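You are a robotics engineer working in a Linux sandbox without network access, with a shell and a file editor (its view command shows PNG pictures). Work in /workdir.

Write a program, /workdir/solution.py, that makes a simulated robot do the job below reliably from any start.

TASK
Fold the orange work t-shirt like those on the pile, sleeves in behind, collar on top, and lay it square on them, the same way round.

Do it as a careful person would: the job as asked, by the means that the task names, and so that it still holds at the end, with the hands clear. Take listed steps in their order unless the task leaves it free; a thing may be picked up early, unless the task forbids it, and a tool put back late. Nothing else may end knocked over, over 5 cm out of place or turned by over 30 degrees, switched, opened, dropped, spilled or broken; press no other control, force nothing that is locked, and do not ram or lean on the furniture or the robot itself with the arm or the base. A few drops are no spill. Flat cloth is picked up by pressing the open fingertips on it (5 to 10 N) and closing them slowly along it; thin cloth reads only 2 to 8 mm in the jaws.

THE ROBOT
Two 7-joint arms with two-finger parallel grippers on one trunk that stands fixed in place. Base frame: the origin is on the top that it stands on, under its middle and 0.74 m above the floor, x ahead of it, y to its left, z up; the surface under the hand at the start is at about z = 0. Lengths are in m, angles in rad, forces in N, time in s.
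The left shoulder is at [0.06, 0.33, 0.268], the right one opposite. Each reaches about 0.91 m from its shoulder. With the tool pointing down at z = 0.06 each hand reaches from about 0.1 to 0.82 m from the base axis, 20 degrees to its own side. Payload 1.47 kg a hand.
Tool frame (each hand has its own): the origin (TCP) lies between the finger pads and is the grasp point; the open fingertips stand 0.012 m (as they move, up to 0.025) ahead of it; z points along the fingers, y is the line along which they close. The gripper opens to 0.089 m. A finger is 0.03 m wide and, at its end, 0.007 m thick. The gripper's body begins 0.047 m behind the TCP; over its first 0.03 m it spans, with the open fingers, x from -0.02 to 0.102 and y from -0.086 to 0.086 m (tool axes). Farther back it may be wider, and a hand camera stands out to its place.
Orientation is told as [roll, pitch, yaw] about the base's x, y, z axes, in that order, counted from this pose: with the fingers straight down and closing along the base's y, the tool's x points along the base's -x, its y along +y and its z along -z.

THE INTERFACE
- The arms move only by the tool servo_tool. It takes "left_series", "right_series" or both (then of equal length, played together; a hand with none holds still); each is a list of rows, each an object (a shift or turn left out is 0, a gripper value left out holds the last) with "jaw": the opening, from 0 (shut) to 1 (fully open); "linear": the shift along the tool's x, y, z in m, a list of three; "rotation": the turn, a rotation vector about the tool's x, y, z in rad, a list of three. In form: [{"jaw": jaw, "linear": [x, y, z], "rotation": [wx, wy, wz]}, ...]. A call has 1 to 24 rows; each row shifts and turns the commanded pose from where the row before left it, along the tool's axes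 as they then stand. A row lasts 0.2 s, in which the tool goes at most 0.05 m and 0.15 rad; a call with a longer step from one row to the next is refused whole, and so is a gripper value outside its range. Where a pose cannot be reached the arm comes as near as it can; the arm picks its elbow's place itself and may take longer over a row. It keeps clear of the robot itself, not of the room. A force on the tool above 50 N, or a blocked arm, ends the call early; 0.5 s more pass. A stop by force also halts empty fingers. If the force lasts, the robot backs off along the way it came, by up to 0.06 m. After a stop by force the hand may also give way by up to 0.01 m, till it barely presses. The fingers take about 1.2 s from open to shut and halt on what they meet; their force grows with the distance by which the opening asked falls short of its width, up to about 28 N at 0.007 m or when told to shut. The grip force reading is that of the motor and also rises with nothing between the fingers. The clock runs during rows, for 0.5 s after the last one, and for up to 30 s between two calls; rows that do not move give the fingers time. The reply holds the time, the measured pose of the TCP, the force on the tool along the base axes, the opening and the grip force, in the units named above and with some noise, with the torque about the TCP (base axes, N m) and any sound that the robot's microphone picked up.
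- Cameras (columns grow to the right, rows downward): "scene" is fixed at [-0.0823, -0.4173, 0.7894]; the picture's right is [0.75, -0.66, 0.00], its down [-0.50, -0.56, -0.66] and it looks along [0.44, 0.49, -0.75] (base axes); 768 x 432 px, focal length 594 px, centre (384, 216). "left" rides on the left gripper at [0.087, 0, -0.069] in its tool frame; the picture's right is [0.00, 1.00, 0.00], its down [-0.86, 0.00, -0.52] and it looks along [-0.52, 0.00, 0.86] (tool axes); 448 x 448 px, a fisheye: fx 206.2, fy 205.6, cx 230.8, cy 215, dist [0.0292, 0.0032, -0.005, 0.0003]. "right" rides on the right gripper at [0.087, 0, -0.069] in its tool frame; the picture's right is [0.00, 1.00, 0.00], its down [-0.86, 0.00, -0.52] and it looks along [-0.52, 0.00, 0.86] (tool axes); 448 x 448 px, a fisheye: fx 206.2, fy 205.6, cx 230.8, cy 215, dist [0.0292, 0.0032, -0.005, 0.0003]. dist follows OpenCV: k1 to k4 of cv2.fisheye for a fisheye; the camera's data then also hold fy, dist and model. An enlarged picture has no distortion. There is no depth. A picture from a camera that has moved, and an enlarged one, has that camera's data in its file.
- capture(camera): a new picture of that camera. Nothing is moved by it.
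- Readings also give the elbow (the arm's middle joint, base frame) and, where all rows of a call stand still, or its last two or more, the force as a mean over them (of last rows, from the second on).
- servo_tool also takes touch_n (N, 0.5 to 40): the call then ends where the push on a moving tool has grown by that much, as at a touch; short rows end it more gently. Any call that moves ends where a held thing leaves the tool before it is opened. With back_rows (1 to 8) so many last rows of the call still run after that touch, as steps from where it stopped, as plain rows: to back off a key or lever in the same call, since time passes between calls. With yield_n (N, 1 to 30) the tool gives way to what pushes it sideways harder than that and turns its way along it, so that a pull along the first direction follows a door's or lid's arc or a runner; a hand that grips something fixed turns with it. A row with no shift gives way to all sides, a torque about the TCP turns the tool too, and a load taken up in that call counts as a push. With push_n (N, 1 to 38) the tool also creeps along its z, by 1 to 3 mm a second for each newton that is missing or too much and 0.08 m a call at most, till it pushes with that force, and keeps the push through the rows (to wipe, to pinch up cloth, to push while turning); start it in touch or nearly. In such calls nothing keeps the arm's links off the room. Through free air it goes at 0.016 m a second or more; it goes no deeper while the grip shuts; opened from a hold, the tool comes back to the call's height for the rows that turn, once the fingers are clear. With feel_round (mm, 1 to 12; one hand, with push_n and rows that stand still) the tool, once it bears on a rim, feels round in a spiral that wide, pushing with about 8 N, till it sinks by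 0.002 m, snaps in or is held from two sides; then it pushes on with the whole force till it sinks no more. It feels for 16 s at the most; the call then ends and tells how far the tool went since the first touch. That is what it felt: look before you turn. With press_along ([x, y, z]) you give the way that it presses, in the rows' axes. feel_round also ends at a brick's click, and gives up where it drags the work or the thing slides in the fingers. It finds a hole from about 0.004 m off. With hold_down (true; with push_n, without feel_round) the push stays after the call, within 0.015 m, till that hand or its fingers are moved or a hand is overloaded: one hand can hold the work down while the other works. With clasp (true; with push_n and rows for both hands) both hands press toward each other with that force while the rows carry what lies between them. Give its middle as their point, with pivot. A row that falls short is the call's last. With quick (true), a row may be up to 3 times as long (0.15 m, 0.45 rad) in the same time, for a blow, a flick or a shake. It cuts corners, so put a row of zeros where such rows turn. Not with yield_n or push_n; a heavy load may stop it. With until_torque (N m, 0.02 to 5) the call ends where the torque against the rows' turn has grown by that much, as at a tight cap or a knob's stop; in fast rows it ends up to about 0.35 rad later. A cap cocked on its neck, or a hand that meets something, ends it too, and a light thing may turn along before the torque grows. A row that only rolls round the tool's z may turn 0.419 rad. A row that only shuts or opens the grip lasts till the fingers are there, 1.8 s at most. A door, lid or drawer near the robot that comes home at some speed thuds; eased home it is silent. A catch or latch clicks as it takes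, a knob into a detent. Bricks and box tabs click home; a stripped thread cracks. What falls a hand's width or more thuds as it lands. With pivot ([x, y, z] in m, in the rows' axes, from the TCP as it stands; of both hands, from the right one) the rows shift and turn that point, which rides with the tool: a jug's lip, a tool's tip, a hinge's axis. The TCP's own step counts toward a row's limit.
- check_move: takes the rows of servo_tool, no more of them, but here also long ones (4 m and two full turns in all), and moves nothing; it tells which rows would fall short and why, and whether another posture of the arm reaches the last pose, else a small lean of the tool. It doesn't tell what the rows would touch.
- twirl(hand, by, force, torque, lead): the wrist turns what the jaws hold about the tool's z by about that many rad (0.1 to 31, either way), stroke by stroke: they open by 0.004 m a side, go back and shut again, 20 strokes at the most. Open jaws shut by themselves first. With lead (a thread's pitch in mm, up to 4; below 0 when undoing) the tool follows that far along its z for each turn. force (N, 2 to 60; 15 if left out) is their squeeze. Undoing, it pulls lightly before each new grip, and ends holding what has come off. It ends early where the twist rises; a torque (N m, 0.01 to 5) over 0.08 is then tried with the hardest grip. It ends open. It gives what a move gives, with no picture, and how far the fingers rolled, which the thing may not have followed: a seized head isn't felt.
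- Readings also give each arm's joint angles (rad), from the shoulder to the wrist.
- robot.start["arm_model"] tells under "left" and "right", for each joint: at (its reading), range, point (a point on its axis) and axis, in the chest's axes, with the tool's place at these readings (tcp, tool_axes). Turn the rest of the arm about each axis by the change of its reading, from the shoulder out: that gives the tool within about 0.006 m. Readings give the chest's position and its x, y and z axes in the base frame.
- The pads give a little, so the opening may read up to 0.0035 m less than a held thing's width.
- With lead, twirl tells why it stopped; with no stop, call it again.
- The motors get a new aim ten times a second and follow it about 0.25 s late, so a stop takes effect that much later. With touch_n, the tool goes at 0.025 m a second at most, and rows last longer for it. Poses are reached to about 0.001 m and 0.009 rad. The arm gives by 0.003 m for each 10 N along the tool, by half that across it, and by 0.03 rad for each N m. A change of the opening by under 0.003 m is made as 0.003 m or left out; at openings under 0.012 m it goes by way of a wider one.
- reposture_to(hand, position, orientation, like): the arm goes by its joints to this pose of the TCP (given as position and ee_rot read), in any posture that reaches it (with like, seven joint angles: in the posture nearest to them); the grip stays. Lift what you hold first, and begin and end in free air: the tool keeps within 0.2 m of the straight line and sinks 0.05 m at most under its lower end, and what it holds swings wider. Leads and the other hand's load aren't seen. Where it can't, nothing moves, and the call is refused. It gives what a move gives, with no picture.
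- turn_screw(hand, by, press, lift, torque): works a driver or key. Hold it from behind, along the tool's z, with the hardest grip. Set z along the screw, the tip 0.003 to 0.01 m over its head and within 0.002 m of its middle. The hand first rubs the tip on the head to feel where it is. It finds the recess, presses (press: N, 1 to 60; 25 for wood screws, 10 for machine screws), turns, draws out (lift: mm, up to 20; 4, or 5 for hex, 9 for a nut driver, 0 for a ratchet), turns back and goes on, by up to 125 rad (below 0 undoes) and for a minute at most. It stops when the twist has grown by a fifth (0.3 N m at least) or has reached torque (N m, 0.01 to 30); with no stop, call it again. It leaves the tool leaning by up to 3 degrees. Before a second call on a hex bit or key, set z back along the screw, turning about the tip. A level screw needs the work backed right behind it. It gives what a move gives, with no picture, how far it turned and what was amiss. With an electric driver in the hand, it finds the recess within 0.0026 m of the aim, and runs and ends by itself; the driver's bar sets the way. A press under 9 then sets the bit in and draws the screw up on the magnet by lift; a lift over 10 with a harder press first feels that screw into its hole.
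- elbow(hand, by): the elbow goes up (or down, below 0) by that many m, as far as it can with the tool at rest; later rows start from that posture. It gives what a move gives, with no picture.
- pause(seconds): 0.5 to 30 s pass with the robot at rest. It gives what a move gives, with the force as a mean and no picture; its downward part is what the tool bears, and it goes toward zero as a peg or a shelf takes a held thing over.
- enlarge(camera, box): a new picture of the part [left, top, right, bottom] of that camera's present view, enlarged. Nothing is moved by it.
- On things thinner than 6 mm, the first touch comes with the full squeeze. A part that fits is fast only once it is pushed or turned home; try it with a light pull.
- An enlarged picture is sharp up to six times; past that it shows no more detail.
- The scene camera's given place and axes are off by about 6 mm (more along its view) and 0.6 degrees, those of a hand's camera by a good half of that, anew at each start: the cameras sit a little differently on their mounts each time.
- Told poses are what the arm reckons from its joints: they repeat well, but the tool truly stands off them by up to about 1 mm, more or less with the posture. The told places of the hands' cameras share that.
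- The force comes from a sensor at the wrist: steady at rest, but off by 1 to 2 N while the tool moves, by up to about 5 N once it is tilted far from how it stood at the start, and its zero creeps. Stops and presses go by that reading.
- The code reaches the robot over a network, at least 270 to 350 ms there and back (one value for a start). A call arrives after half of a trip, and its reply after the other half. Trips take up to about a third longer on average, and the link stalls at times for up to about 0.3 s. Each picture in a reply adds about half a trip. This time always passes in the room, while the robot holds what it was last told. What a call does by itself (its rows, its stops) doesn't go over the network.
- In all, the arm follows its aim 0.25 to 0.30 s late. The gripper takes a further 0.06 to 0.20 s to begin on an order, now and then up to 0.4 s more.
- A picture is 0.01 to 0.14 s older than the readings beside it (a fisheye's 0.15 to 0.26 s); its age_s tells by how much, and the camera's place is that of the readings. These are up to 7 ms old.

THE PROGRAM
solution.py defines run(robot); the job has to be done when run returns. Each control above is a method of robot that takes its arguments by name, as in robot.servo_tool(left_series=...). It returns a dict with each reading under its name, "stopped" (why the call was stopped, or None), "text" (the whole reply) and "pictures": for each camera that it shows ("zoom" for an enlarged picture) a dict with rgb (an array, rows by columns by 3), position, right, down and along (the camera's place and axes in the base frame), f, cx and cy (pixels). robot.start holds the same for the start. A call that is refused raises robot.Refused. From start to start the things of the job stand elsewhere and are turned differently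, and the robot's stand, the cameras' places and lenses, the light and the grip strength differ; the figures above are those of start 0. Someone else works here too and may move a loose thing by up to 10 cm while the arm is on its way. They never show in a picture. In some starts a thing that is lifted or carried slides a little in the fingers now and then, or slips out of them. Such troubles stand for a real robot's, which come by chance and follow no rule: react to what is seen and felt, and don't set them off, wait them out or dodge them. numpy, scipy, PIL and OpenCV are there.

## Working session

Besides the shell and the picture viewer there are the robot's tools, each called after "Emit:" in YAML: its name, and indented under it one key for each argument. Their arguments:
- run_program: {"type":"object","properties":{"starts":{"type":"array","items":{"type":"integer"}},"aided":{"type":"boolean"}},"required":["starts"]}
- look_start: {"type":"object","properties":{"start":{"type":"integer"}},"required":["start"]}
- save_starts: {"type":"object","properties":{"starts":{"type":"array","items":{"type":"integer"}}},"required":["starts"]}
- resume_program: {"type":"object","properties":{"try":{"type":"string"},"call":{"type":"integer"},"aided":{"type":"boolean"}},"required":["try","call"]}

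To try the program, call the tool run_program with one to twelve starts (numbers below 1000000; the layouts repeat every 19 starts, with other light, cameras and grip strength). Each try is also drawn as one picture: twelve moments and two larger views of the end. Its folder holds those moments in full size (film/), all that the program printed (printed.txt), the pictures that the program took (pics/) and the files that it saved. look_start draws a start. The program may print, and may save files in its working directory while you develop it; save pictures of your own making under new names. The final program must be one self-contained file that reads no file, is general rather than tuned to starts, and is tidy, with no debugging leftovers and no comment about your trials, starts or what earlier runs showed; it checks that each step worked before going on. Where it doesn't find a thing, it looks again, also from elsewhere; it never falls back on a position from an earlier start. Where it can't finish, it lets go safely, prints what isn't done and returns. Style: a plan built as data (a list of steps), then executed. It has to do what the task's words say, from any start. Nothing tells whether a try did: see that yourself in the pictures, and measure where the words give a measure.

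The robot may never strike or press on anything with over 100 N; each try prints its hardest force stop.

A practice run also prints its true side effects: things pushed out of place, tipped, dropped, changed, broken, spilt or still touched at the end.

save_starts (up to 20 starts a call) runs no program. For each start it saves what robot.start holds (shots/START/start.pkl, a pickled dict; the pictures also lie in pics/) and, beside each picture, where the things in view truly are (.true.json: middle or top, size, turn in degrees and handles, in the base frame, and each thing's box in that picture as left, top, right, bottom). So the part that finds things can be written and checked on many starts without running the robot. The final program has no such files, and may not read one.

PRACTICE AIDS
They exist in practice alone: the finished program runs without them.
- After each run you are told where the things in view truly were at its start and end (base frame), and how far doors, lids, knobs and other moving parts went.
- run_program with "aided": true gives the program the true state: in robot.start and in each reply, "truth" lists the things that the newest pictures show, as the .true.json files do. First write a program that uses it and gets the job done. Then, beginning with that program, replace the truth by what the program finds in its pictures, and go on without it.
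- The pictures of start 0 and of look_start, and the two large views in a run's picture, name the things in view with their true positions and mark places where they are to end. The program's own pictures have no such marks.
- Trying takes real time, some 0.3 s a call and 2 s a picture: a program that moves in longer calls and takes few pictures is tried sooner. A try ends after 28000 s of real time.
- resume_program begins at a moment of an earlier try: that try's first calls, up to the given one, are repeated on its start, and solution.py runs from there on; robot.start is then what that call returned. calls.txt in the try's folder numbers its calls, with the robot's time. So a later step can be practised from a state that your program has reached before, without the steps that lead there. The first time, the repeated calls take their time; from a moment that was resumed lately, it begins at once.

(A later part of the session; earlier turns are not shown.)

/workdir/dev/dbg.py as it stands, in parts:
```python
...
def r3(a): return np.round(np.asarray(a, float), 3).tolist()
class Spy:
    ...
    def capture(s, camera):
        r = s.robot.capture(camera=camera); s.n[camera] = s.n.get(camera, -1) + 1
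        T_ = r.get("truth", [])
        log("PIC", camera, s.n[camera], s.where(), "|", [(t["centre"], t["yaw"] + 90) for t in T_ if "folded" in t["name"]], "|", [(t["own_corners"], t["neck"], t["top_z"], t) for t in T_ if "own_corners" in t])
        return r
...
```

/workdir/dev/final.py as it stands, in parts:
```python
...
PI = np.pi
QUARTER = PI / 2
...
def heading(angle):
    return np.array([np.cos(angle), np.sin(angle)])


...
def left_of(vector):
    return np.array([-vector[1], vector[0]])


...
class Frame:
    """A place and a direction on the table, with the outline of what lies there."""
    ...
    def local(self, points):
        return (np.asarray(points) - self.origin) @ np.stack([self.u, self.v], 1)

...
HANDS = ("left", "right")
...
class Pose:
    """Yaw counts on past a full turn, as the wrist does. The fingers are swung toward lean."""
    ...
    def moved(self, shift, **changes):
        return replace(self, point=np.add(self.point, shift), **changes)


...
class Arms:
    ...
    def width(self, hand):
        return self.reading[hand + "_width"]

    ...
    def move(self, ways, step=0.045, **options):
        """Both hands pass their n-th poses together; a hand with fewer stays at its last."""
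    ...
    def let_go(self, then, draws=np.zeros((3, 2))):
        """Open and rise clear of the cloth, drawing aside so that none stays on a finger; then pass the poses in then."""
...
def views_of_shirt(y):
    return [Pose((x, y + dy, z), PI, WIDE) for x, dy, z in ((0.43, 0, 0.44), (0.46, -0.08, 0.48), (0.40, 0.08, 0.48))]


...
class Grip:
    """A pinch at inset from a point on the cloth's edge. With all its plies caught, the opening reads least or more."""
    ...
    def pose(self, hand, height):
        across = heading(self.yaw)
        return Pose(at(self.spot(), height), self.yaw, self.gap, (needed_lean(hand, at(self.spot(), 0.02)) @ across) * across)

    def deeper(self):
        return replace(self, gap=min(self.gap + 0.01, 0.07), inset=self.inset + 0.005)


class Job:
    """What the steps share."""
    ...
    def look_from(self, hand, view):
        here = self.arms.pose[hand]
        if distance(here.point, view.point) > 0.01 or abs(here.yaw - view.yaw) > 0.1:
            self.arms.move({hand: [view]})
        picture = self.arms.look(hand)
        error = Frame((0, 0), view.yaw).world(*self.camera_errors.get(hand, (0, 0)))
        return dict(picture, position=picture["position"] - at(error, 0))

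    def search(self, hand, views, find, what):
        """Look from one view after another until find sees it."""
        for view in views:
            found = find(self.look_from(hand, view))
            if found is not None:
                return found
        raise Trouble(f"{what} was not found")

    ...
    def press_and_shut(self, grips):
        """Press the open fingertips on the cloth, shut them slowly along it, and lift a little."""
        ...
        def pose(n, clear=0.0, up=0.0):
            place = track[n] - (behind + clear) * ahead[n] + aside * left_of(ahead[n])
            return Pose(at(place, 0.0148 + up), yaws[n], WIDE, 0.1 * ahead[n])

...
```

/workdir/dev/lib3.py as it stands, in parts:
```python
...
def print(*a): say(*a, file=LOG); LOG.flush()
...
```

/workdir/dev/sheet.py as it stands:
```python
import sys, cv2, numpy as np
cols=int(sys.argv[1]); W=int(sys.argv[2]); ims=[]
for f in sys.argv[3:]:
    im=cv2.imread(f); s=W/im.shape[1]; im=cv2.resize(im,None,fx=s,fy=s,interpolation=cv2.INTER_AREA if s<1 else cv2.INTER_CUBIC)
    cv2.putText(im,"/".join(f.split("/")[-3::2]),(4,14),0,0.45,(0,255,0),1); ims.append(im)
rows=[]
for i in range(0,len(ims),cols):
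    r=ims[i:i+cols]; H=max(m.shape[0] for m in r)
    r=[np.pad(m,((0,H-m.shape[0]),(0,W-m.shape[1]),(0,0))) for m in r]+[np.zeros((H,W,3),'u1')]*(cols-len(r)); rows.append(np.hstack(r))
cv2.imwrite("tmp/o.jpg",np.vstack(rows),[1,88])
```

View /workdir/tmp/o.jpg

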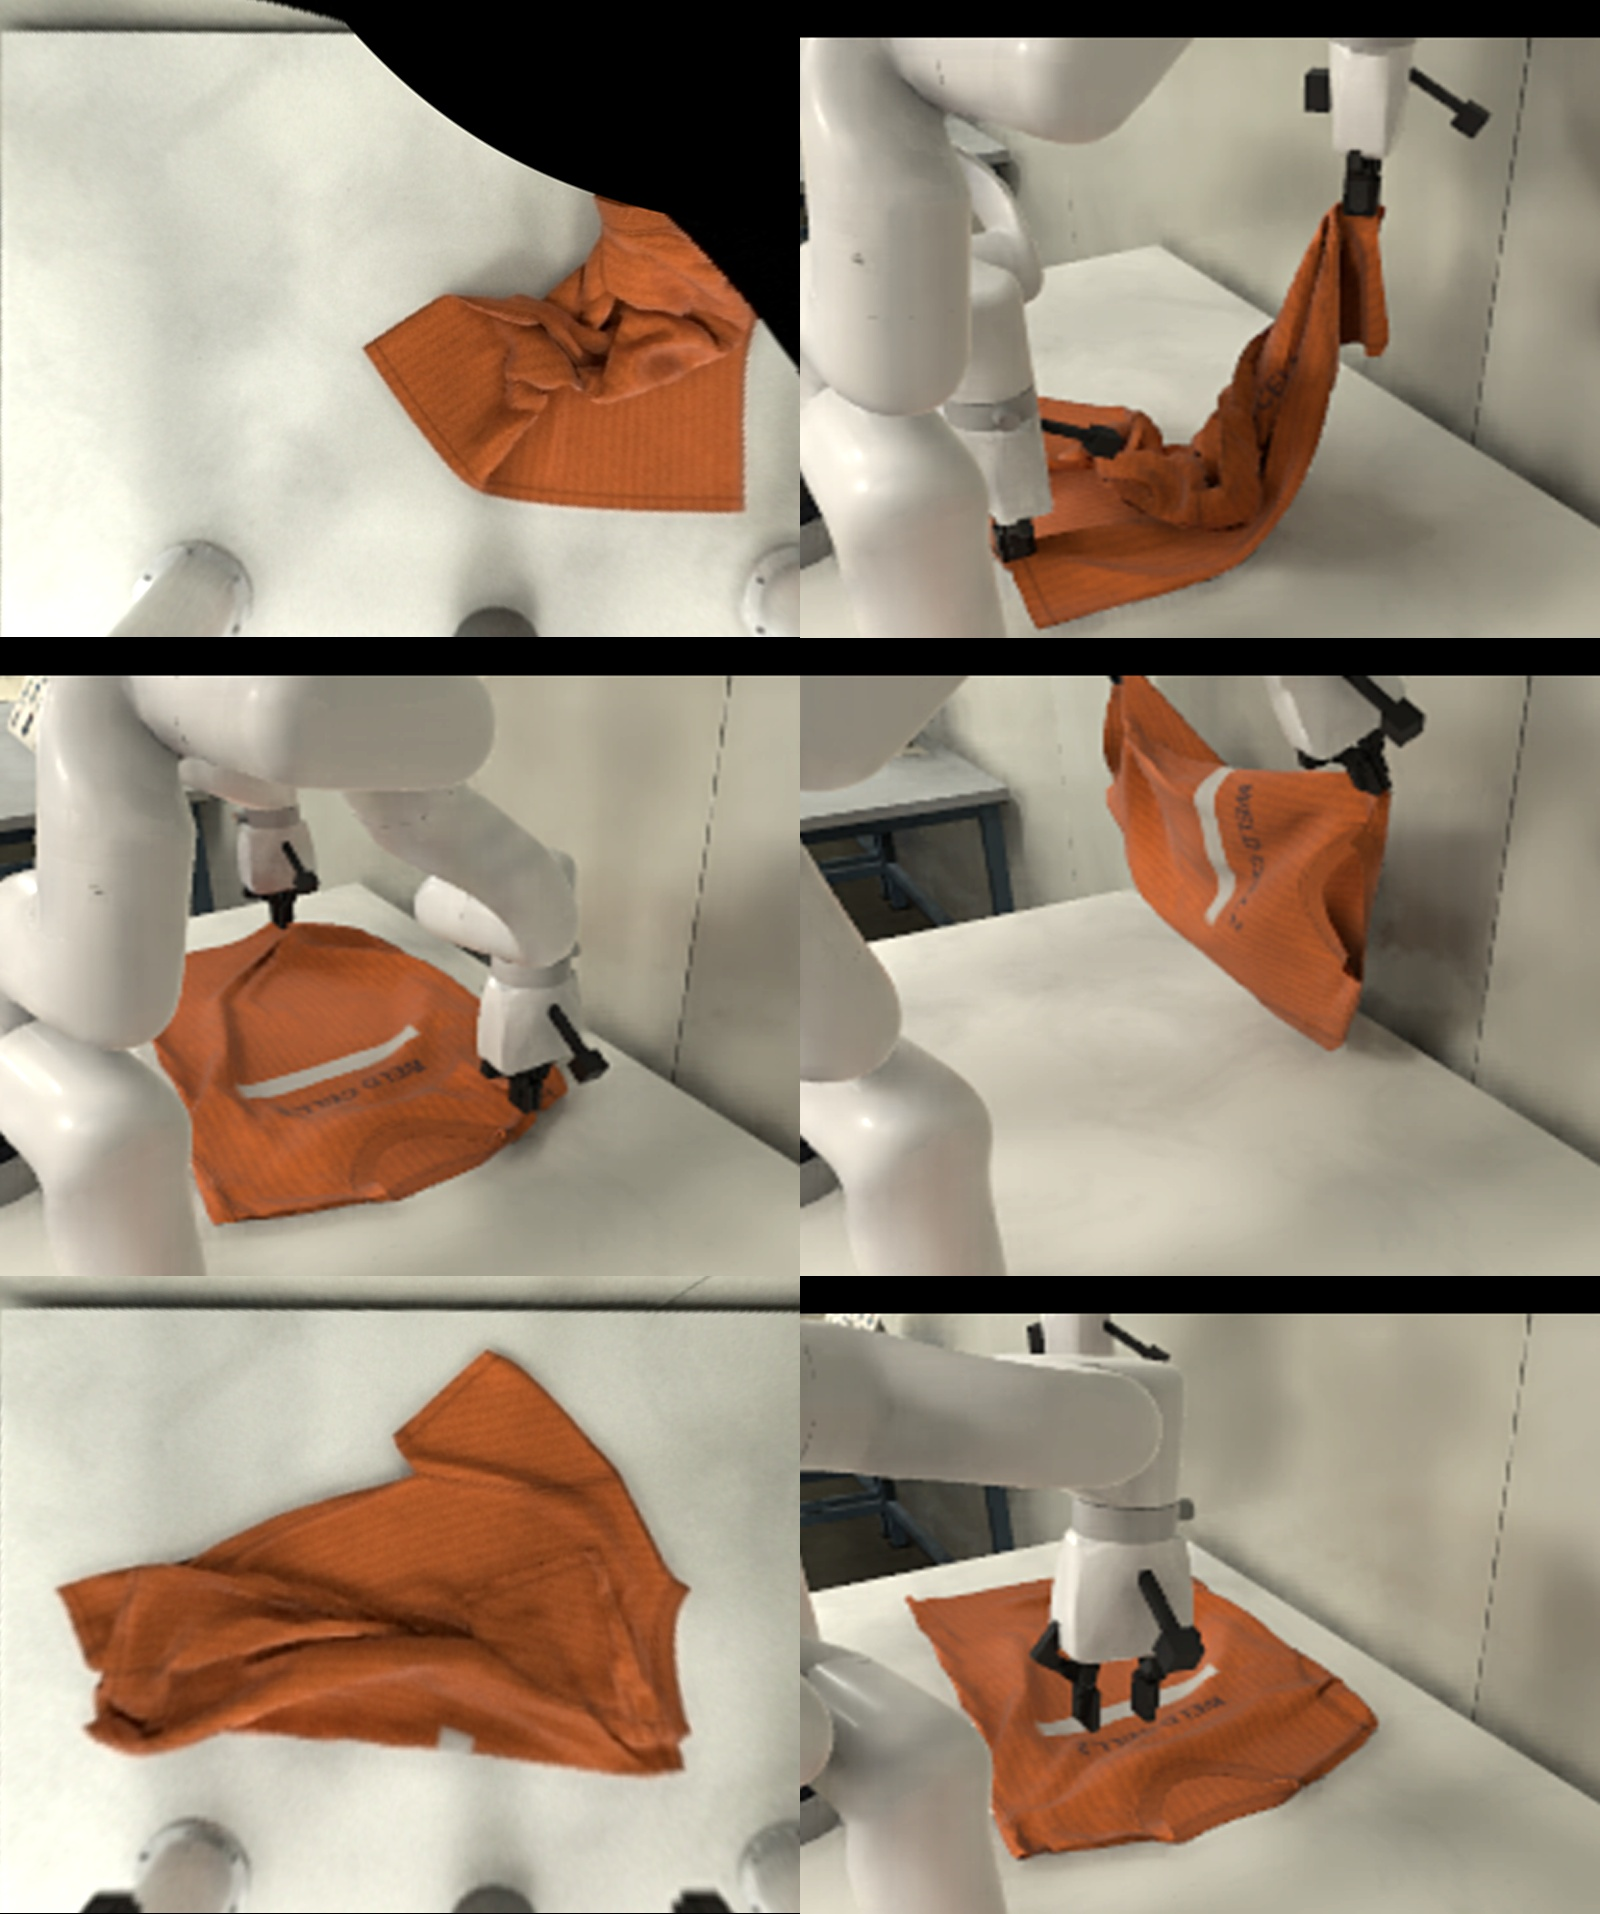

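```bash
cd /workdir; cat > dev/relz.py <<'EOF'
import re,glob,ast,sys,numpy as np,runpy
S=runpy.run_path('/workdir/dev/final.py'); Frame=S['Frame']
mm=lambda a:(np.asarray(a)*1000).round().astype(int).tolist()
for run in sys.argv[1:]:
  for f in sorted(glob.glob("runs/%s_*/log.txt"%run)):
    L=open(f).read().split("\n")
    i=next((k for k,l in enumerate(L) if l.startswith("== let_go") and "lay_on_pile" in l),None)
    if i is None: continue
    def tr(l):
        a=l.split("|"); return ast.literal_eval(a[1].strip()), ast.literal_eval(a[2].strip())
    before=[tr(l) for l in L[:i] if l.startswith("PIC")]; after=[tr(l) for l in L[i:] if l.startswith("PIC")]
    pl=[b[0] for b in before if b[0]][-1]; c,ang=max(pl,key=lambda t:t[0][2]); fb=Frame(c[:2],np.radians(ang))
    c,ang=max(after[0][0],key=lambda t:t[0][2]); fa=Frame(c[:2],np.radians(ang))
    b=before[-1][1][0][3]; a=after[0][1][0][3]
    hands=[[l for l in L[:i] if l.startswith("    %s "%h)][-1] for h in "lr"]
    hp=[mm(fb.local(np.array(ast.literal_eval(re.search(r'\[.*?\]',h).group())[:2]))) for h in hands]; w=[re.search(r' w (\S+)',h).group(1) for h in hands]
    def box(t,fr):
        C=fr.local(np.array(t['corners'])[:,:2]); o=np.argsort(C[:,0]); lo=C[o[:2]]; hi=C[o[2:]]
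        return mm(lo[np.argsort(-lo[:,1])].ravel()), mm(hi[np.argsort(-hi[:,1])].ravel())
    n=sum('press_and_shut' in l for l in L[max(k for k,l in enumerate(L[:i]) if l.startswith('== pinch')):i])
    print(f.split("/")[1][4:].ljust(9),hp,w,n,'mid',mm(fb.local(np.array(b['centre'][:2]))),'->',mm(fa.local(np.array(a['centre'][:2]))),'neck',mm(fb.local(np.array(b['neck'][:2]))),'->',mm(fa.local(np.array(a['neck'][:2]))),'box',box(a,fa))
EOF
python3 dev/relz.py 032 033
```

```text
start1    [[-147, 94], [-146, -93]] ['0.0076', '0.008'] 2 mid [-15, -11] -> [-19, -12] neck [154, -16] -> [151, -17] box ([-175, 129, -176, -134], [146, 129, 136, -148])
start10   [[-138, 91], [-157, -95]] ['0.0079', '0.0069'] 2 mid [-10, -13] -> [-11, -12] neck [180, 9] -> [179, 8] box ([-165, 123, -187, -125], [162, 146, 147, -161])
start12   [[-152, 93], [-145, -94]] ['0.0076', '0.0068'] 2 mid [-12, -2] -> [-14, -2] neck [163, 6] -> [159, 3] box ([-176, 130, -178, -130], [140, 156, 144, -147])
start18   [[-156, 100], [-138, -102]] ['0.0069', '0.0076'] 2 mid [-13, 3] -> [-19, 4] neck [162, 4] -> [157, 7] box ([-187, 129, -169, -136], [129, 171, 154, -119])
start2    [[-142, 95], [-150, -92]] ['0.0074', '0.0066'] 2 mid [-8, -4] -> [-13, -4] neck [172, 2] -> [167, 0] box ([-174, 127, -190, -122], [149, 154, 155, -141])
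start3    [[-147, 92], [-145, -95]] ['0.0075', '0.0075'] 2 mid [-12, -10] -> [-14, -10] neck [165, -6] -> [165, -5] box ([-171, 130, -180, -127], [155, 138, 154, -144])
start4    [[-150, 94], [-146, -94]] ['0.0071', '0.0064'] 2 mid [-12, 0] -> [-13, 1] neck [153, 16] -> [152, 17] box ([-181, 137, -164, -132], [136, 160, 162, -128])
start6    [[-145, 94], [-152, -93]] ['0.0072', '0.0079'] 2 mid [-12, -3] -> [-13, -3] neck [174, 6] -> [174, 6] box ([-173, 133, -181, -128], [159, 127, 150, -143])
start7    [[-152, 91], [-140, -95]] ['0.0064', '0.0064'] 2 mid [-5, -3] -> [-6, -4] neck [176, -4] -> [172, -7] box ([-172, 125, -167, -132], [144, 162, 157, -145])
start9    [[-148, 94], [-145, -91]] ['0.0072', '0.0075'] 2 mid [-10, -5] -> [-11, -5] neck [167, -3] -> [167, -3] box ([-166, 129, -173, -131], [156, 142, 157, -130])
start385  [[-151, 91], [-144, -96]] ['0.006', '0.0072'] 2 mid [-3, -4] -> [-5, -5] neck [193, -4] -> [192, -5] box ([-170, 133, -170, -136], [175, 154, 168, -144])
start410  [[-151, 95], [-148, -93]] ['0.0071', '0.0076'] 2 mid [-15, -9] -> [-17, -10] neck [175, -9] -> [173, -12] box ([-172, 134, -185, -141], [168, 130, 139, -152])
start431  [[-152, 94], [-149, -93]] ['0.007', '0.0078'] 2 mid [-11, 3] -> [-18, 2] neck [171, -1] -> [164, -1] box ([-184, 138, -176, -133], [143, 165, 149, -139])
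start451  [[-151, 92], [-145, -95]] ['0.0076', '0.0072'] 2 mid [-7, -1] -> [-10, -1] neck [182, 0] -> [178, -2] box ([-178, 142, -176, -139], [168, 149, 157, -146])
start473  [[-148, 93], [-152, -93]] ['0.0059', '0.0076'] 2 mid [-9, -7] -> [-10, -6] neck [184, -7] -> [184, -7] box ([-166, 138, -187, -133], [168, 150, 164, -142])
start490  [[-153, 94], [-146, -93]] ['0.0071', '0.0087'] 2 mid [-13, -1] -> [-17, -2] neck [177, -17] -> [172, -21] box ([-168, 145, -189, -131], [168, 139, 140, -164])
start510  [[-152, 95], [-146, -93]] ['0.0076', '0.0069'] 2 mid [-12, 0] -> [-17, 1] neck [175, -6] -> [169, -3] box ([-181, 134, -180, -128], [157, 155, 151, -142])
start513  [[-152, 93], [-146, -94]] ['0.0076', '0.0084'] 2 mid [-12, -4] -> [-13, -4] neck [180, -19] -> [179, -19] box ([-174, 134, -176, -130], [154, 151, 153, -152])
start557  [[-153, 94], [-150, -94]] ['0.0067', '0.0063'] 2 mid [-10, -5] -> [-11, -5] neck [173, 2] -> [172, 2] box ([-178, 138, -168, -139], [153, 158, 155, -150])
start579  [[-156, 89], [-139, -99]] ['0.006', '0.0068'] 2 mid [-6, -4] -> [-6, -5] neck [184, -5] -> [184, -5] box ([-174, 126, -167, -138], [170, 155, 147, -158])
start590  [[-154, 92], [-146, -96]] ['0.0051', '0.0063'] 2 mid [-5, -8] -> [-7, -9] neck [180, 5] -> [175, 0] box ([-168, 133, -170, -141], [164, 148, 156, -148])
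```

```bash
cd /workdir; cat > dev/rel2.py <<'EOF'

def run(robot):
    spy = Spy(robot)
    job = Job(spy); arms = job.arms
    print({h: (arms.width(h), r3(arms.pose[h].point), arms.pose[h].yaw) for h in HANDS})
    def peek():
        for c in ("left", "right"): spy.capture(camera=c)
    peek()
    grips = {}
    for h, inset, gap, least, s in (("left", 0.022, 0.05, 0.0031, -1), ("right", 0.016, 0.04, 0.0026, 1)):
        P = arms.pose[h]; inward = s * heading(P.yaw)
        grips[h] = Grip(P.point[:2] - inset * inward, inward, P.yaw, inset, gap, least)
    for _ in range(2):
        grips = {hand: grip.deeper() for hand, grip in grips.items() if not grip.least < arms.width(hand) < 0.02}
        if grips:
            arms.move({hand: [arms.pose[hand].moved((0, 0, -0.02), opening=opening) for opening in (None, grip.gap)]
                       + [grip.pose(hand, 0.07)] for hand, grip in grips.items()})
            peek()
            job.press_and_shut(grips)
            print({h: arms.width(h) for h in HANDS}); peek()
EOF
(cat dev/final.py; echo "T={}"; cat dev/dbg.py dev/rel2.py) > solution.py
```

```text
(no output)
```

Emit:
resume_program:
  try: "040_start1142"
  call: 28
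  aided: true

```text
start 1142: the program ran to its end; ended at 114 s after 16 calls; force stops 0; side effects: shirt is still touched; picture: runs/041_start1142/film.png
truly, at the start (base frame, m): orange work t-shirt middle [0.257, -0.159, 0.017], its own corners (two of the hem, then the upper outer ends) [[0.384, 0.103, 0.002], [0.033, -0.191, 0.002], [0.483, -0.314, 0.002], [0.253, -0.08, 0.07]], the middle of its top edge [0.306, -0.198, 0.04], 35% lying open; folded orange t-shirt middle [0.212, -0.627, 0.029], turned -95.0 degrees; folded orange t-shirt middle [0.217, -0.629, 0.009], turned -98.0 degrees
truly, at the end (base frame, m): orange work t-shirt middle [0.413, 0.056, 0.01], its own corners (two of the hem, then the upper outer ends) [[0.528, 0.375, 0.003], [0.39, 0.406, 0.002], [0.291, -0.144, 0.001], [0.508, -0.059, 0.001]], the middle of its top edge [0.374, -0.234, 0.006], 65% lying open
{'left': (0.0024, [0.481, 0.386, 0.051], 1.5920000000000005), 'right': (0.0031, [0.493, -0.197, 0.054], 1.5950030000032491)}
{'left': 0.0031, 'right': 0.0031}
{'left': 0.0043, 'right': 0.0031}
```

```bash
cd /workdir; d=$(ls -d runs/*_start1142 | tail -1); echo $d; cut -c1-230 $d/log.txt; python3 dev/sheet.py 5 350 $(ls $d/pics/*left.png | tail -5) $(ls $d/pics/*right.png | tail -5)
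```

```text
runs/041_start1142
PIC left 0 peek:893/_run_code:88 | [] | [([[0.543, 0.372, 0.002], [0.324, 0.405, 0.002], [0.29, -0.151, 0.001], [0.508, -0.06, 0.001]], [0.377, -0.237, 0.002], 0.044, {'name': 'orange work t-shirt', 'centre': [0.405, 0.05, 0.009],
PIC right 0 peek:893/_run_code:88 | [] | [([[0.543, 0.372, 0.002], [0.324, 0.405, 0.002], [0.29, -0.151, 0.001], [0.508, -0.06, 0.001]], [0.377, -0.237, 0.002], 0.044, {'name': 'orange work t-shirt', 'centre': [0.405, 0.05, 0.009]
== _run_code:88/_run_module_as_main:203 t=86.0 real 38 
    l [0.4812, 0.381, 0.0703] F [-0.3, 0.3, 0.1] M [-0.06, -0.03, 0.0] w 0.0605 0.0 q [0.42, 0.14, -0.54, 2.4, 0.12, 0.62, -1.76]
PIC left 1 peek:893/_run_code:88 | [] | [([[0.544, 0.372, 0.002], [0.324, 0.405, 0.002], [0.29, -0.151, 0.001], [0.508, -0.06, 0.001]], [0.377, -0.237, 0.002], 0.04, {'name': 'orange work t-shirt', 'centre': [0.405, 0.05, 0.008], 
PIC right 1 peek:893/_run_code:88 | [] | [([[0.544, 0.372, 0.002], [0.324, 0.405, 0.002], [0.29, -0.151, 0.001], [0.508, -0.06, 0.001]], [0.377, -0.237, 0.002], 0.04, {'name': 'orange work t-shirt', 'centre': [0.405, 0.05, 0.008],
== press_and_shut:505/_run_code:88 t=88.7 real 66 
    l [0.4816, 0.3811, 0.0225] F [-1.1, 0.1, 4.4] M [-0.1, 0.09, 0.01] w 0.0607 1.2 q [0.37, 0.28, -0.46, 2.4, 0.27, 0.5, -1.87]
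== press_and_shut:512/_run_code:88 t=97.1 real 152 
    l [0.4807, 0.3816, 0.0495] F [-0.1, -0.2, -0.8] M [-0.02, 0.01, 0.0] w 0.0031 7.9 q [0.39, 0.2, -0.5, 2.41, 0.18, 0.56, -1.81]
PIC left 2 peek:893/_run_code:88 | [] | [([[0.541, 0.371, 0.002], [0.356, 0.405, 0.002], [0.29, -0.15, 0.001], [0.508, -0.06, 0.001]], [0.377, -0.237, 0.002], 0.061, {'name': 'orange work t-shirt', 'centre': [0.409, 0.052, 0.01], 
PIC right 2 peek:893/_run_code:88 | [] | [([[0.541, 0.371, 0.002], [0.356, 0.405, 0.002], [0.29, -0.15, 0.001], [0.508, -0.06, 0.001]], [0.377, -0.237, 0.002], 0.061, {'name': 'orange work t-shirt', 'centre': [0.409, 0.052, 0.01],
== _run_code:88/_run_module_as_main:203 t=100.3 real 184 
    l [0.4812, 0.376, 0.0702] F [0.2, 0.7, 0.2] M [-0.1, 0.03, 0.0] w 0.0703 0.1 q [0.41, 0.14, -0.51, 2.41, 0.11, 0.62, -1.74]
PIC left 3 peek:893/_run_code:88 | [] | [([[0.541, 0.372, 0.002], [0.356, 0.405, 0.002], [0.29, -0.15, 0.001], [0.508, -0.06, 0.001]], [0.377, -0.237, 0.002], 0.043, {'name': 'orange work t-shirt', 'centre': [0.409, 0.052, 0.009],
PIC right 3 peek:893/_run_code:88 | [] | [([[0.541, 0.372, 0.002], [0.356, 0.405, 0.002], [0.29, -0.15, 0.001], [0.508, -0.06, 0.001]], [0.377, -0.237, 0.002], 0.043, {'name': 'orange work t-shirt', 'centre': [0.409, 0.052, 0.009]
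== press_and_shut:505/_run_code:88 t=103.6 real 225 
    l [0.4814, 0.376, 0.0184] F [-2.1, 0.0, 4.7] M [-0.06, 0.11, 0.0] w 0.0773 4.3 q [0.38, 0.3, -0.47, 2.41, 0.29, 0.49, -1.87]
== press_and_shut:512/_run_code:88 t=112.7 real 309 
    l [0.4812, 0.3758, 0.0478] F [-0.1, -0.3, -0.2] M [0.0, 0.02, -0.01] w 0.0043 23.2 q [0.42, 0.21, -0.51, 2.41, 0.19, 0.56, -1.79]
PIC left 4 peek:893/_run_code:88 | [] | [([[0.528, 0.375, 0.003], [0.39, 0.406, 0.002], [0.291, -0.144, 0.001], [0.508, -0.059, 0.001]], [0.374, -0.234, 0.006], 0.068, {'name': 'orange work t-shirt', 'centre': [0.413, 0.056, 0.01]
PIC right 4 peek:893/_run_code:88 | [] | [([[0.528, 0.375, 0.003], [0.39, 0.406, 0.002], [0.291, -0.144, 0.001], [0.508, -0.059, 0.001]], [0.374, -0.234, 0.006], 0.068, {'name': 'orange work t-shirt', 'centre': [0.413, 0.056, 0.01
```

View /workdir/tmp/o.jpg

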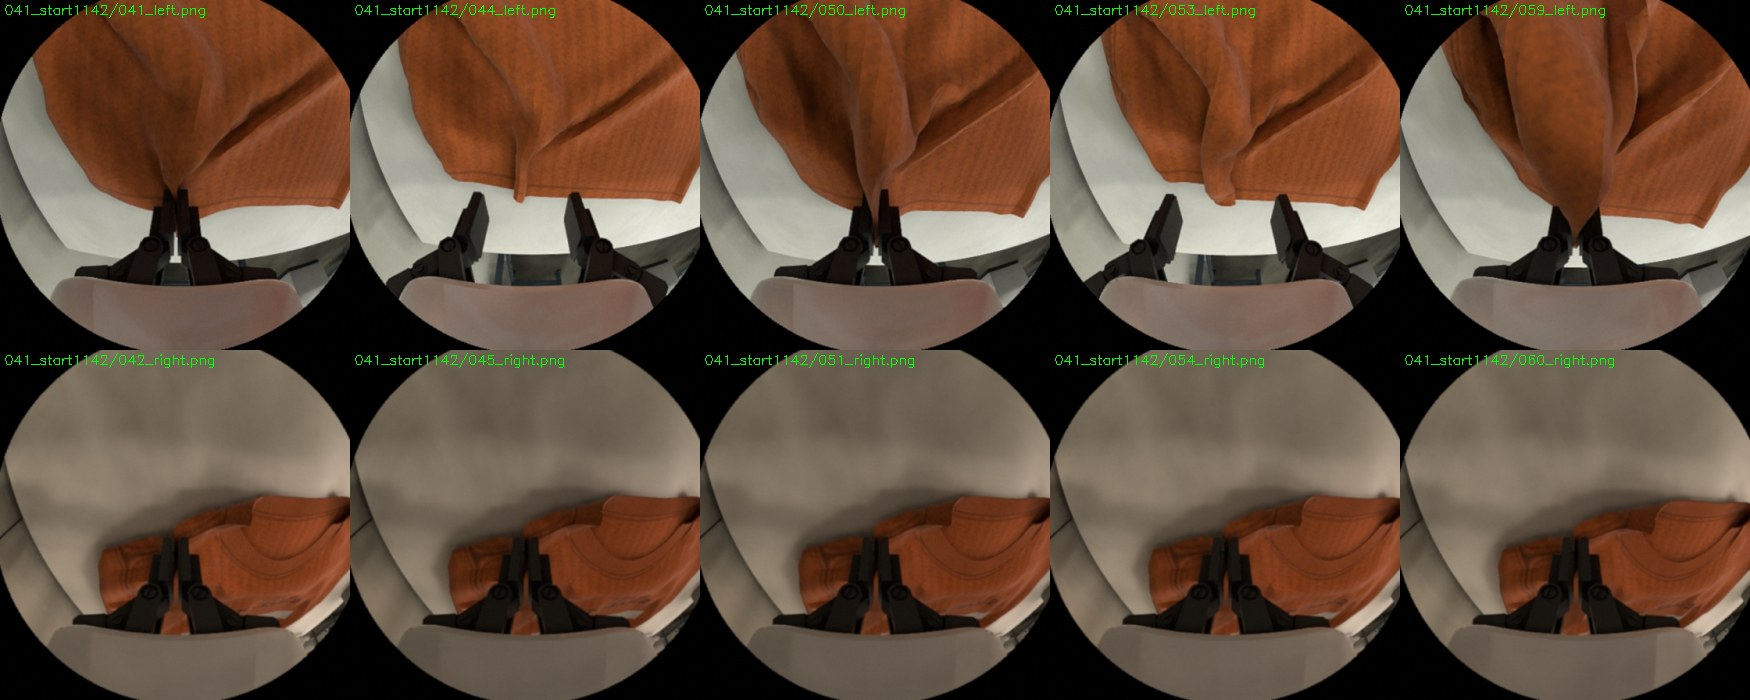

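```bash
cd /workdir; cat > dev/pw.py <<'EOF'
import re,glob,sys
for run in sys.argv[1:]:
  for f in sorted(glob.glob("runs/%s_*/log.txt"%run)):
    L=open(f).read().split("\n"); out=[]; cur=None; n=0
    for k,l in enumerate(L):
        if l.startswith('== pinch') and ('spread_out' in l or 'turn_over' in l or 'fold' in l or 'lay_on' in l) and cur is None: cur={'l':[],'r':[]}; n=0
        if l.startswith('== press_and_shut') and cur is not None:
            for m in L[k+1:k+3]:
                if m.startswith('    '):
                    w=float(re.search(r' w (\S+)',m).group(1))
                    if w<0.025: cur[m[4]].append('%d'%round(w*1e4))
        if l.startswith('PINCH') and cur is not None:
            out.append((' '.join(h+'>'.join(v) for h,v in cur.items() if v))); cur=None
    print(f.split('/')[1].ljust(14),' | '.join(o.ljust(w) for o,w in zip(out,(4,7,13,13,13,10,5,5,5))))
EOF
python3 dev/pw.py 024 026 031 032 033
```

```text
024_start10    
024_start11    
024_start13    
024_start17    
024_start18    
024_start2     
024_start3     
024_start4     
024_start5     
024_start7     
024_start8     
024_start9     
026_start0     r44  | l41     | l37 r37       | l31 r37       | l24>68 r61    | l85 r99   
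026_start1     r36  | l44     | l40 r36       | l36 r40       | l44 r44      
026_start10    r36  | l43     | l43 r40       | l26>40 r43    | l43 r40       | l69 r73   
026_start12    r36  | l40     | l36 r36       | l32 r40       | l25 r61       | l68 r76   
026_start14    r35  | l38     | l35 r45       | l35 r38       | l35 r64      
026_start15    r38  | l45     | l48 r38       | l29 r35       | l26 r35       | l70 r99   
026_start16    r36  | l40     | l44 r36       | l36 r36       | l32 r36       | l76 r88   
026_start18    r37  | l44     | l37 r44       | l32 r39       | l64 r64      
026_start6     r36  | l43     | l36 r40       | l36 r36       | l40 r32       | l68 r76   
026_start7     r40  | l44     | l36 r44       | l32 r36       | l68 r36      
026_start8     r41  | l41     | l43 r35       | l27 r43       | l49 r43       | l67 r105  
026_start9     r48  | l39     | l39 r36       | l33 r39       | l63 r33       | l72 r84   
032_start1     r36  | l44     | l44 r36       | l32 r36       | l44 r48       | l84 r88   
032_start10    r36  | l56     | l40 r36       | l26>40 r40    | l23>59 r43    | l83 r73   
032_start12    r36  | l43     | l40 r36       | l36 r43       | l29 r65       | l76 r72   
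032_start15    r35  | l38    
032_start16    r40  | l40     | l36 r36       | l36 r40       | l32 r24>40    |            |       |      
032_start18    r37  | l44     | l37 r44       | l32 r39       | l44 r44       | l76 r80   
032_start2     r35  | l43     | l35 r39       | l39 r39       | l23>51 r59    | l82 r74   
032_start3     r36  | l45     | l45 r39       | l36 r39       | l27 r63       | l81 r81   
032_start4     r36  | l36     | l43 r41       | l28 r36       | l32 r52       | l80 r71   
032_start6     r40  | l40     | l36 r36       | l36 r40       | l32 r36       | l79 r86   
032_start7     r36  | l40     | l36 r44       | l40 r36       | l32 r48       | l68 r76   
032_start9     r36  | l39     | l45 r45       | l33 r36       | l27 r45       | l81 r81   
033_start385   r36  | l40     | l36 r36       | l36 r44       | l48 r64       | l64 r76   
033_start410   r36  | l44     | l48 r36       | l27 r44       | l48 r44       | l76 r80   
033_start431   r41  | l44     | l41 r41       | l33 r48       | l56 r70       | l78 r81   
033_start451   r36  | l43     | l36 r40       | l32 r40       | l43 r65       | l85 r79   
033_start473   r36  | l43     | l40 r36       | l33 r40       | l36 r59       | l69 r83   
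033_start490   r37  | l40     | l40 r31       | l31 r40       | l53 r37       | l81 r99   
033_start510   r40  | l43     | l40 r40       | l36 r43       | l33 r63       | l83 r73   
033_start513   r40  | l48     | l36 r40       | l40 r48       | l44 r64       | l76 r88   
033_start540   r38  | l45     | l35 r32       | l32 r45       | l67 r61      
033_start557   r40  | l44     | l48 r36       | l36 r44       | l27 r63       | l71 r67   
033_start579   r36  | l44     | l60 r36       | l36 r31       | l44 r68       | l73 r73   
033_start590   r36  | l39     | l36 r39       | l33 r48       | l48 r63       | l57 r69   
```

```bash
cd /workdir; sed -n 1,20p runs/040_start1142/calls.txt | tr '\n' ';'; cat > dev/rel3.py <<'EOF'

def run(robot):
    spy = Spy(robot)
    job = Job(spy); arms = job.arms
    print({h: (arms.width(h), r3(arms.pose[h].point), arms.pose[h].yaw) for h in HANDS})
    def peek(*c):
        for c in c or ("scene",): spy.capture(camera=c)
    peek("left")
    flap = 0.10
    def hem(x, z, lean=None):
        return Pose((x, 0.42, z), QUARTER, lean=lean)
    def shoulder(x, z, lean=None):
        return Pose((x, -0.166, z), QUARTER, lean=lean)
    arms.move({"left": [Pose((0.30, 0.17, 0.22), 2.0), Pose((0.34, 0.35, 0.42), QUARTER), hem(0.36, 0.69 - flap)],
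               "right": [Pose((0.45, -0.18, 0.38), 1.9), shoulder(0.36, 0.5), shoulder(0.36, 0.654)]})
    peek("scene", "left", "right")
    arms.move({"left": [hem(0.50, 0.61 - flap), hem(0.595, 0.52 - flap, (0.45, 0)), hem(0.141 + flap, 0.032)],
               "right": [shoulder(0.50, 0.574), shoulder(0.595, 0.484, (0.45, 0)), shoulder(0.167, 0.032)]}, step=0.035)
    arms.let_go({"left": [Pose((0.45, 0.25, 0.30), 2.3)], "right": [Pose((0.24, -0.26, 0.22), QUARTER)]})
    job.look_from("left", views_of_shirt(0.04)[0])
EOF
(cat dev/final.py; echo "T={}"; cat dev/dbg.py dev/rel3.py) > solution.py
```

```text
1 5.2 s servo_tool;2 5.5 s capture;3 7.8 s servo_tool;4 11.2 s servo_tool;5 11.4 s capture;6 13.4 s servo_tool;7 17.0 s servo_tool;8 20.1 s servo_tool;9 20.4 s capture;10 24.0 s servo_tool;11 24.3 s capture;12 26.3 s servo_tool;13 34.3 s servo_tool;14 39.3 s servo_tool;15 42.9 s servo_tool;16 46.6 s servo_tool;17 52.2 s servo_tool;18 54.9 s servo_tool;19 55.2 s capture;20 61.4 s servo_tool;
```

Emit:
resume_program:
  try: "040_start1142"
  call: 13
  aided: true

```text
start 1142: the program ran to its end; ended at 57 s after 10 calls; force stops 0; side effects: none; picture: runs/042_start1142/film.png
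truly, at the start (base frame, m): orange work t-shirt middle [0.257, -0.159, 0.017], its own corners (two of the hem, then the upper outer ends) [[0.384, 0.103, 0.002], [0.033, -0.191, 0.002], [0.483, -0.314, 0.002], [0.253, -0.08, 0.07]], the middle of its top edge [0.306, -0.198, 0.04], 35% lying open; folded orange t-shirt middle [0.212, -0.627, 0.029], turned -95.0 degrees; folded orange t-shirt middle [0.217, -0.629, 0.009], turned -98.0 degrees
truly, at the end (base frame, m): orange work t-shirt middle [0.406, 0.052, 0.008], its own corners (two of the hem, then the upper outer ends) [[0.542, 0.369, 0.002], [0.322, 0.406, 0.002], [0.286, -0.152, 0.001], [0.514, -0.073, 0.001]], the middle of its top edge [0.365, -0.229, 0.002], 71% lying open; folded orange t-shirt middle [0.212, -0.627, 0.029], turned -95.0 degrees; folded orange t-shirt middle [0.217, -0.629, 0.009], turned -98.0 degrees
{'left': (0.0029, [0.171, -0.166, 0.053], 3.093), 'right': (0.0041, [0.55, -0.16, 0.339], 2.3040075000212497)}
```

```bash
cd /workdir; d=$(ls -d runs/*_start1142 | tail -1); echo $d; cut -c1-230 $d/log.txt; python3 dev/sheet.py 3 580 $(ls $d/pics/*.png | tail -5) runs/040_start1142/pics/015_left.png
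```

```text
runs/042_start1142
PIC left 0 peek:893/_run_code:88 | [] | [([[0.316, 0.149, 0.002], [0.153, -0.257, 0.01], [0.562, -0.2, 0.185], [0.291, -0.076, 0.056]], [0.53, -0.095, 0.126], 0.326, {'name': 'orange work t-shirt', 'centre': [0.388, -0.128, 0.078]
== _run_code:88/_run_module_as_main:203 t=39.9 real 74 
    l [0.3599, 0.4187, 0.5916] F [-0.1, 0.2, -0.5] M [-0.11, 0.0, -0.01] w 0.0029 8.9 q [0.69, -0.37, -0.56, 1.21, -0.29, 2.1, -1.59]
    r [0.3592, -0.1661, 0.6531] F [-0.1, 0.2, -1.0] M [-0.06, 0.0, 0.07] w 0.0041 23.1 q [-0.11, -0.38, 0.31, 1.21, 0.25, 1.84, 1.9]
PIC scene 0 peek:893/_run_code:88 | [] | [([[0.312, 0.348, 0.204], [0.359, 0.405, 0.472], [0.346, -0.162, 0.493], [0.402, -0.09, 0.083]], [0.382, -0.21, 0.433], 0.644, {'name': 'orange work t-shirt', 'centre': [0.37, 0.056, 0.377]
PIC left 1 peek:893/_run_code:88 | [] | [([[0.315, 0.348, 0.203], [0.359, 0.405, 0.472], [0.346, -0.162, 0.493], [0.39, -0.088, 0.083]], [0.385, -0.209, 0.433], 0.644, {'name': 'orange work t-shirt', 'centre': [0.369, 0.056, 0.377
PIC right 0 peek:893/_run_code:88 | [] | [([[0.311, 0.348, 0.204], [0.358, 0.405, 0.472], [0.346, -0.162, 0.493], [0.386, -0.088, 0.083]], [0.383, -0.209, 0.432], 0.644, {'name': 'orange work t-shirt', 'centre': [0.369, 0.056, 0.3
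== _run_code:88/_run_module_as_main:203 t=45.0 real 124 
    l [0.4962, 0.4197, 0.3131] F [-0.1, -0.4, -0.2] M [0.0, 0.0, 0.0] w 0.0029 8.7 q [0.6, -0.46, -0.71, 2.22, -0.3, 1.0, -1.54]
    r [0.4759, -0.1659, 0.3574] F [0.1, 0.4, -0.2] M [-0.03, 0.03, 0.04] w 0.0041 22.5 q [-0.06, -0.36, 0.43, 2.09, 0.0, 1.11, 1.93]
== _run_code:88/_run_module_as_main:203 t=48.7 real 162 
    l [0.2407, 0.4198, 0.0332] F [0.8, 0.5, 1.1] M [-0.05, 0.02, 0.01] w 0.0029 8.0 q [0.22, -0.54, -0.91, 3.03, -0.68, 0.73, -1.57]
    r [0.1699, -0.1657, 0.0314] F [2.2, -0.9, 6.2] M [0.04, -0.06, -0.02] w 0.0036 23.5 q [0.51, -0.45, 0.64, 3.06, 0.45, 0.65, 2.26]
== let_go:373/_run_code:88 t=54.1 real 194 
    l [0.4495, 0.2499, 0.3008] F [-0.6, 0.6, 0.1] M [-0.09, -0.08, 0.0] w 0.0396 0.1 q [0.44, -0.28, -0.21, 2.12, -0.07, 1.3, -0.58]
    r [0.2407, -0.2598, 0.2185] F [0.1, -0.2, 0.3] M [0.05, 0.0, -0.02] w 0.0396 0.0 q [0.27, -0.89, 0.08, 2.74, 0.05, 1.45, 1.88]
== _run_code:88/_run_module_as_main:203 t=56.1 real 197 
    l [0.4296, 0.0398, 0.4397] F [0.5, 0.3, -0.6] M [-0.05, 0.07, 0.0] w 0.0888 0.1 q [0.55, 0.05, 0.12, 1.37, -0.0, 1.72, 0.67]
PIC left 2 _run_code:88/_run_module_as_main:203 | [([0.212, -0.627, 0.029], -5.0), ([0.217, -0.629, 0.009], -8.0)] | [([[0.542, 0.369, 0.002], [0.322, 0.406, 0.002], [0.286, -0.152, 0.001], [0.514, -0.073, 0.001]], [0.365, -0.229,
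```

View /workdir/tmp/o.jpg

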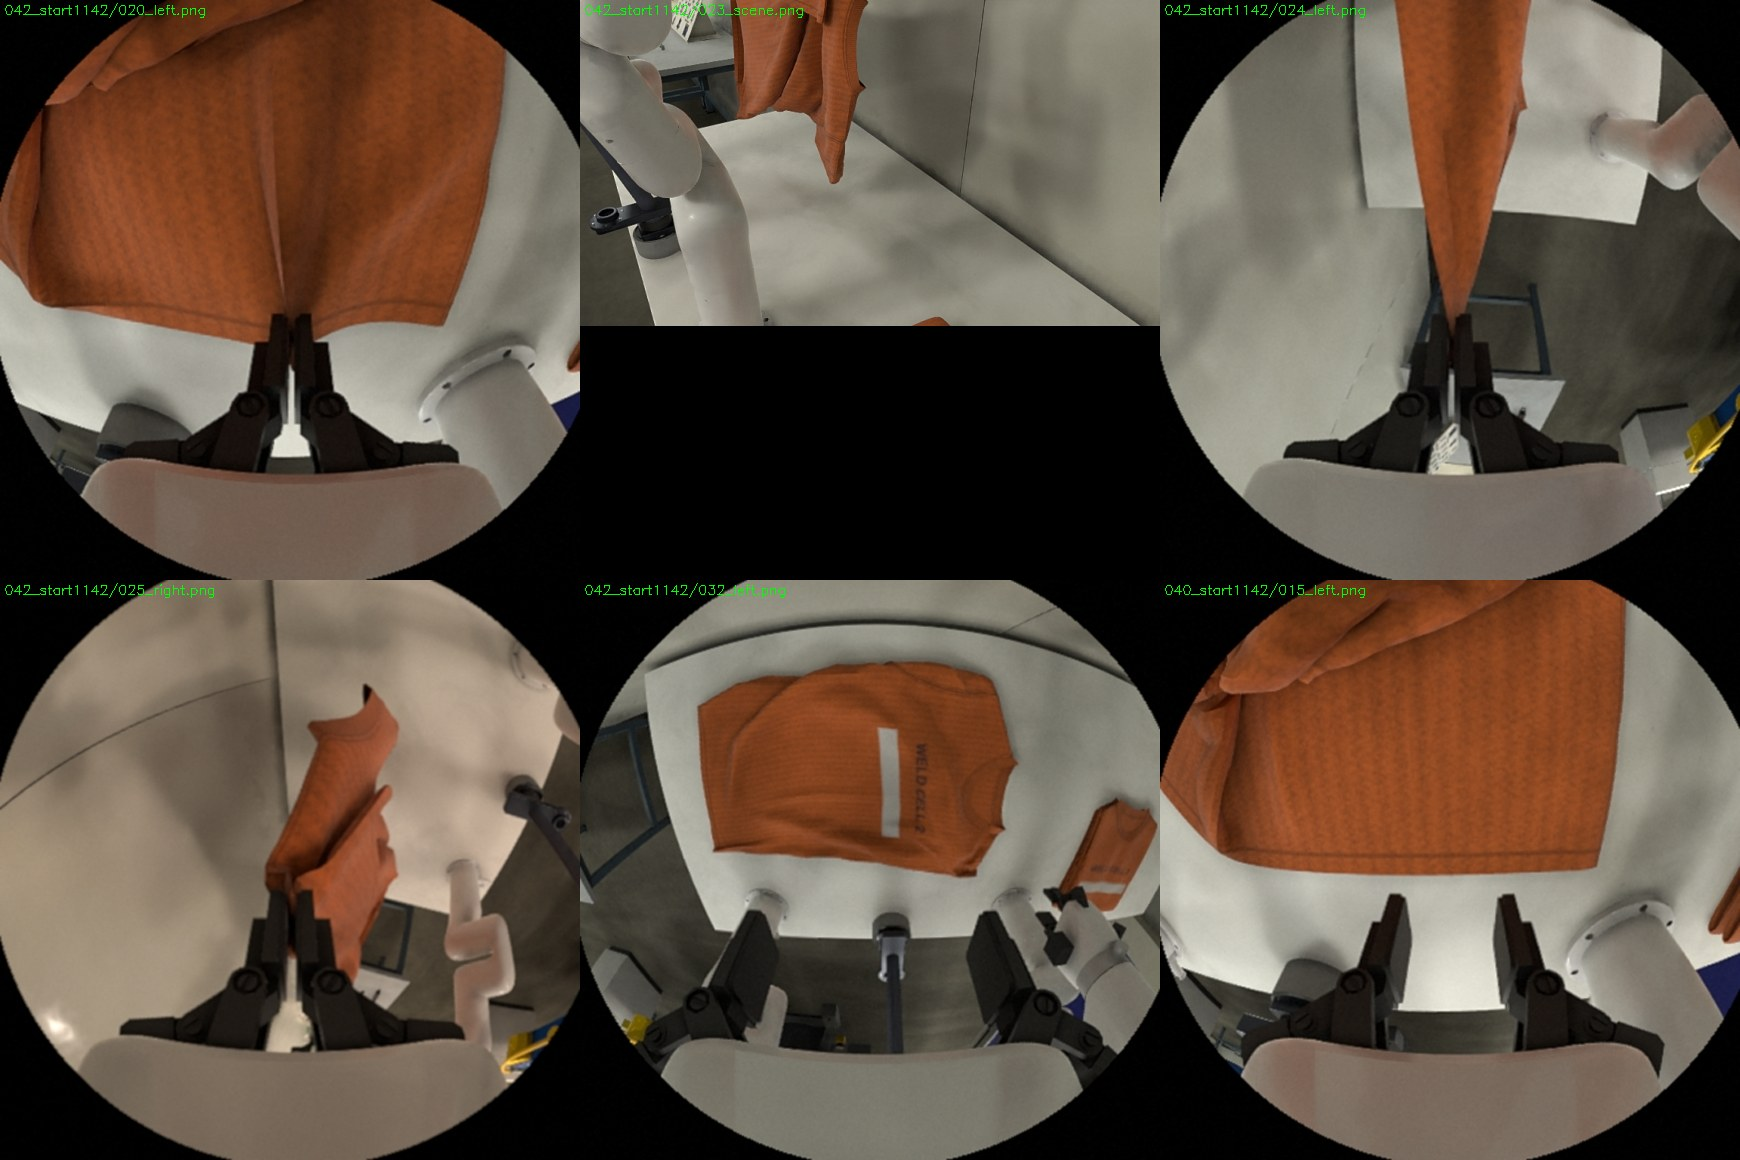

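```bash
cd /workdir; python3 - <<'EOF'
a=open('dev/rel3.py').read()
a=a.replace('''    peek("left")
''','''    P = arms.pose["left"]; inward = left_of(heading(P.yaw)); inward = heading(P.yaw + PI)
    grip = Grip(P.point[:2] - 0.016 * inward, inward, P.yaw).deeper()
    arms.move({"left": [P.moved((0, 0, -0.02), opening=opening) for opening in (None, grip.gap)] + [grip.pose("left", 0.07)]})
    job.press_and_shut({"left": grip}); print(arms.width("left"))
    peek("left")
''').replace('peek("scene", "left", "right")','peek("scene")')
open('dev/rel3.py','w').write(a)
EOF
(cat dev/final.py; echo "T={}"; cat dev/dbg.py dev/rel3.py) > solution.py
```

```text
(no output)
```

Emit:
resume_program:
  try: "040_start1142"
  call: 13
  aided: true

```text
start 1142: the program ran to its end; ended at 64 s after 11 calls; force stops 0; side effects: none; picture: runs/043_start1142/film.png
truly, at the start (base frame, m): orange work t-shirt middle [0.257, -0.159, 0.017], its own corners (two of the hem, then the upper outer ends) [[0.384, 0.103, 0.002], [0.033, -0.191, 0.002], [0.483, -0.314, 0.002], [0.253, -0.08, 0.07]], the middle of its top edge [0.306, -0.198, 0.04], 35% lying open; folded orange t-shirt middle [0.212, -0.627, 0.029], turned -95.0 degrees; folded orange t-shirt middle [0.217, -0.629, 0.009], turned -98.0 degrees
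truly, at the end (base frame, m): orange work t-shirt middle [0.379, 0.084, 0.005], its own corners (two of the hem, then the upper outer ends) [[0.586, 0.46, 0.011], [0.294, 0.421, 0.002], [0.296, -0.144, 0.001], [0.493, -0.055, 0.001]], the middle of its top edge [0.369, -0.214, 0.002], 76% lying open; folded orange t-shirt middle [0.212, -0.627, 0.029], turned -95.0 degrees; folded orange t-shirt middle [0.217, -0.629, 0.009], turned -98.0 degrees
{'left': (0.0029, [0.171, -0.166, 0.053], 3.093), 'right': (0.0041, [0.55, -0.16, 0.339], 2.3040075000212497)}
0.0041
```

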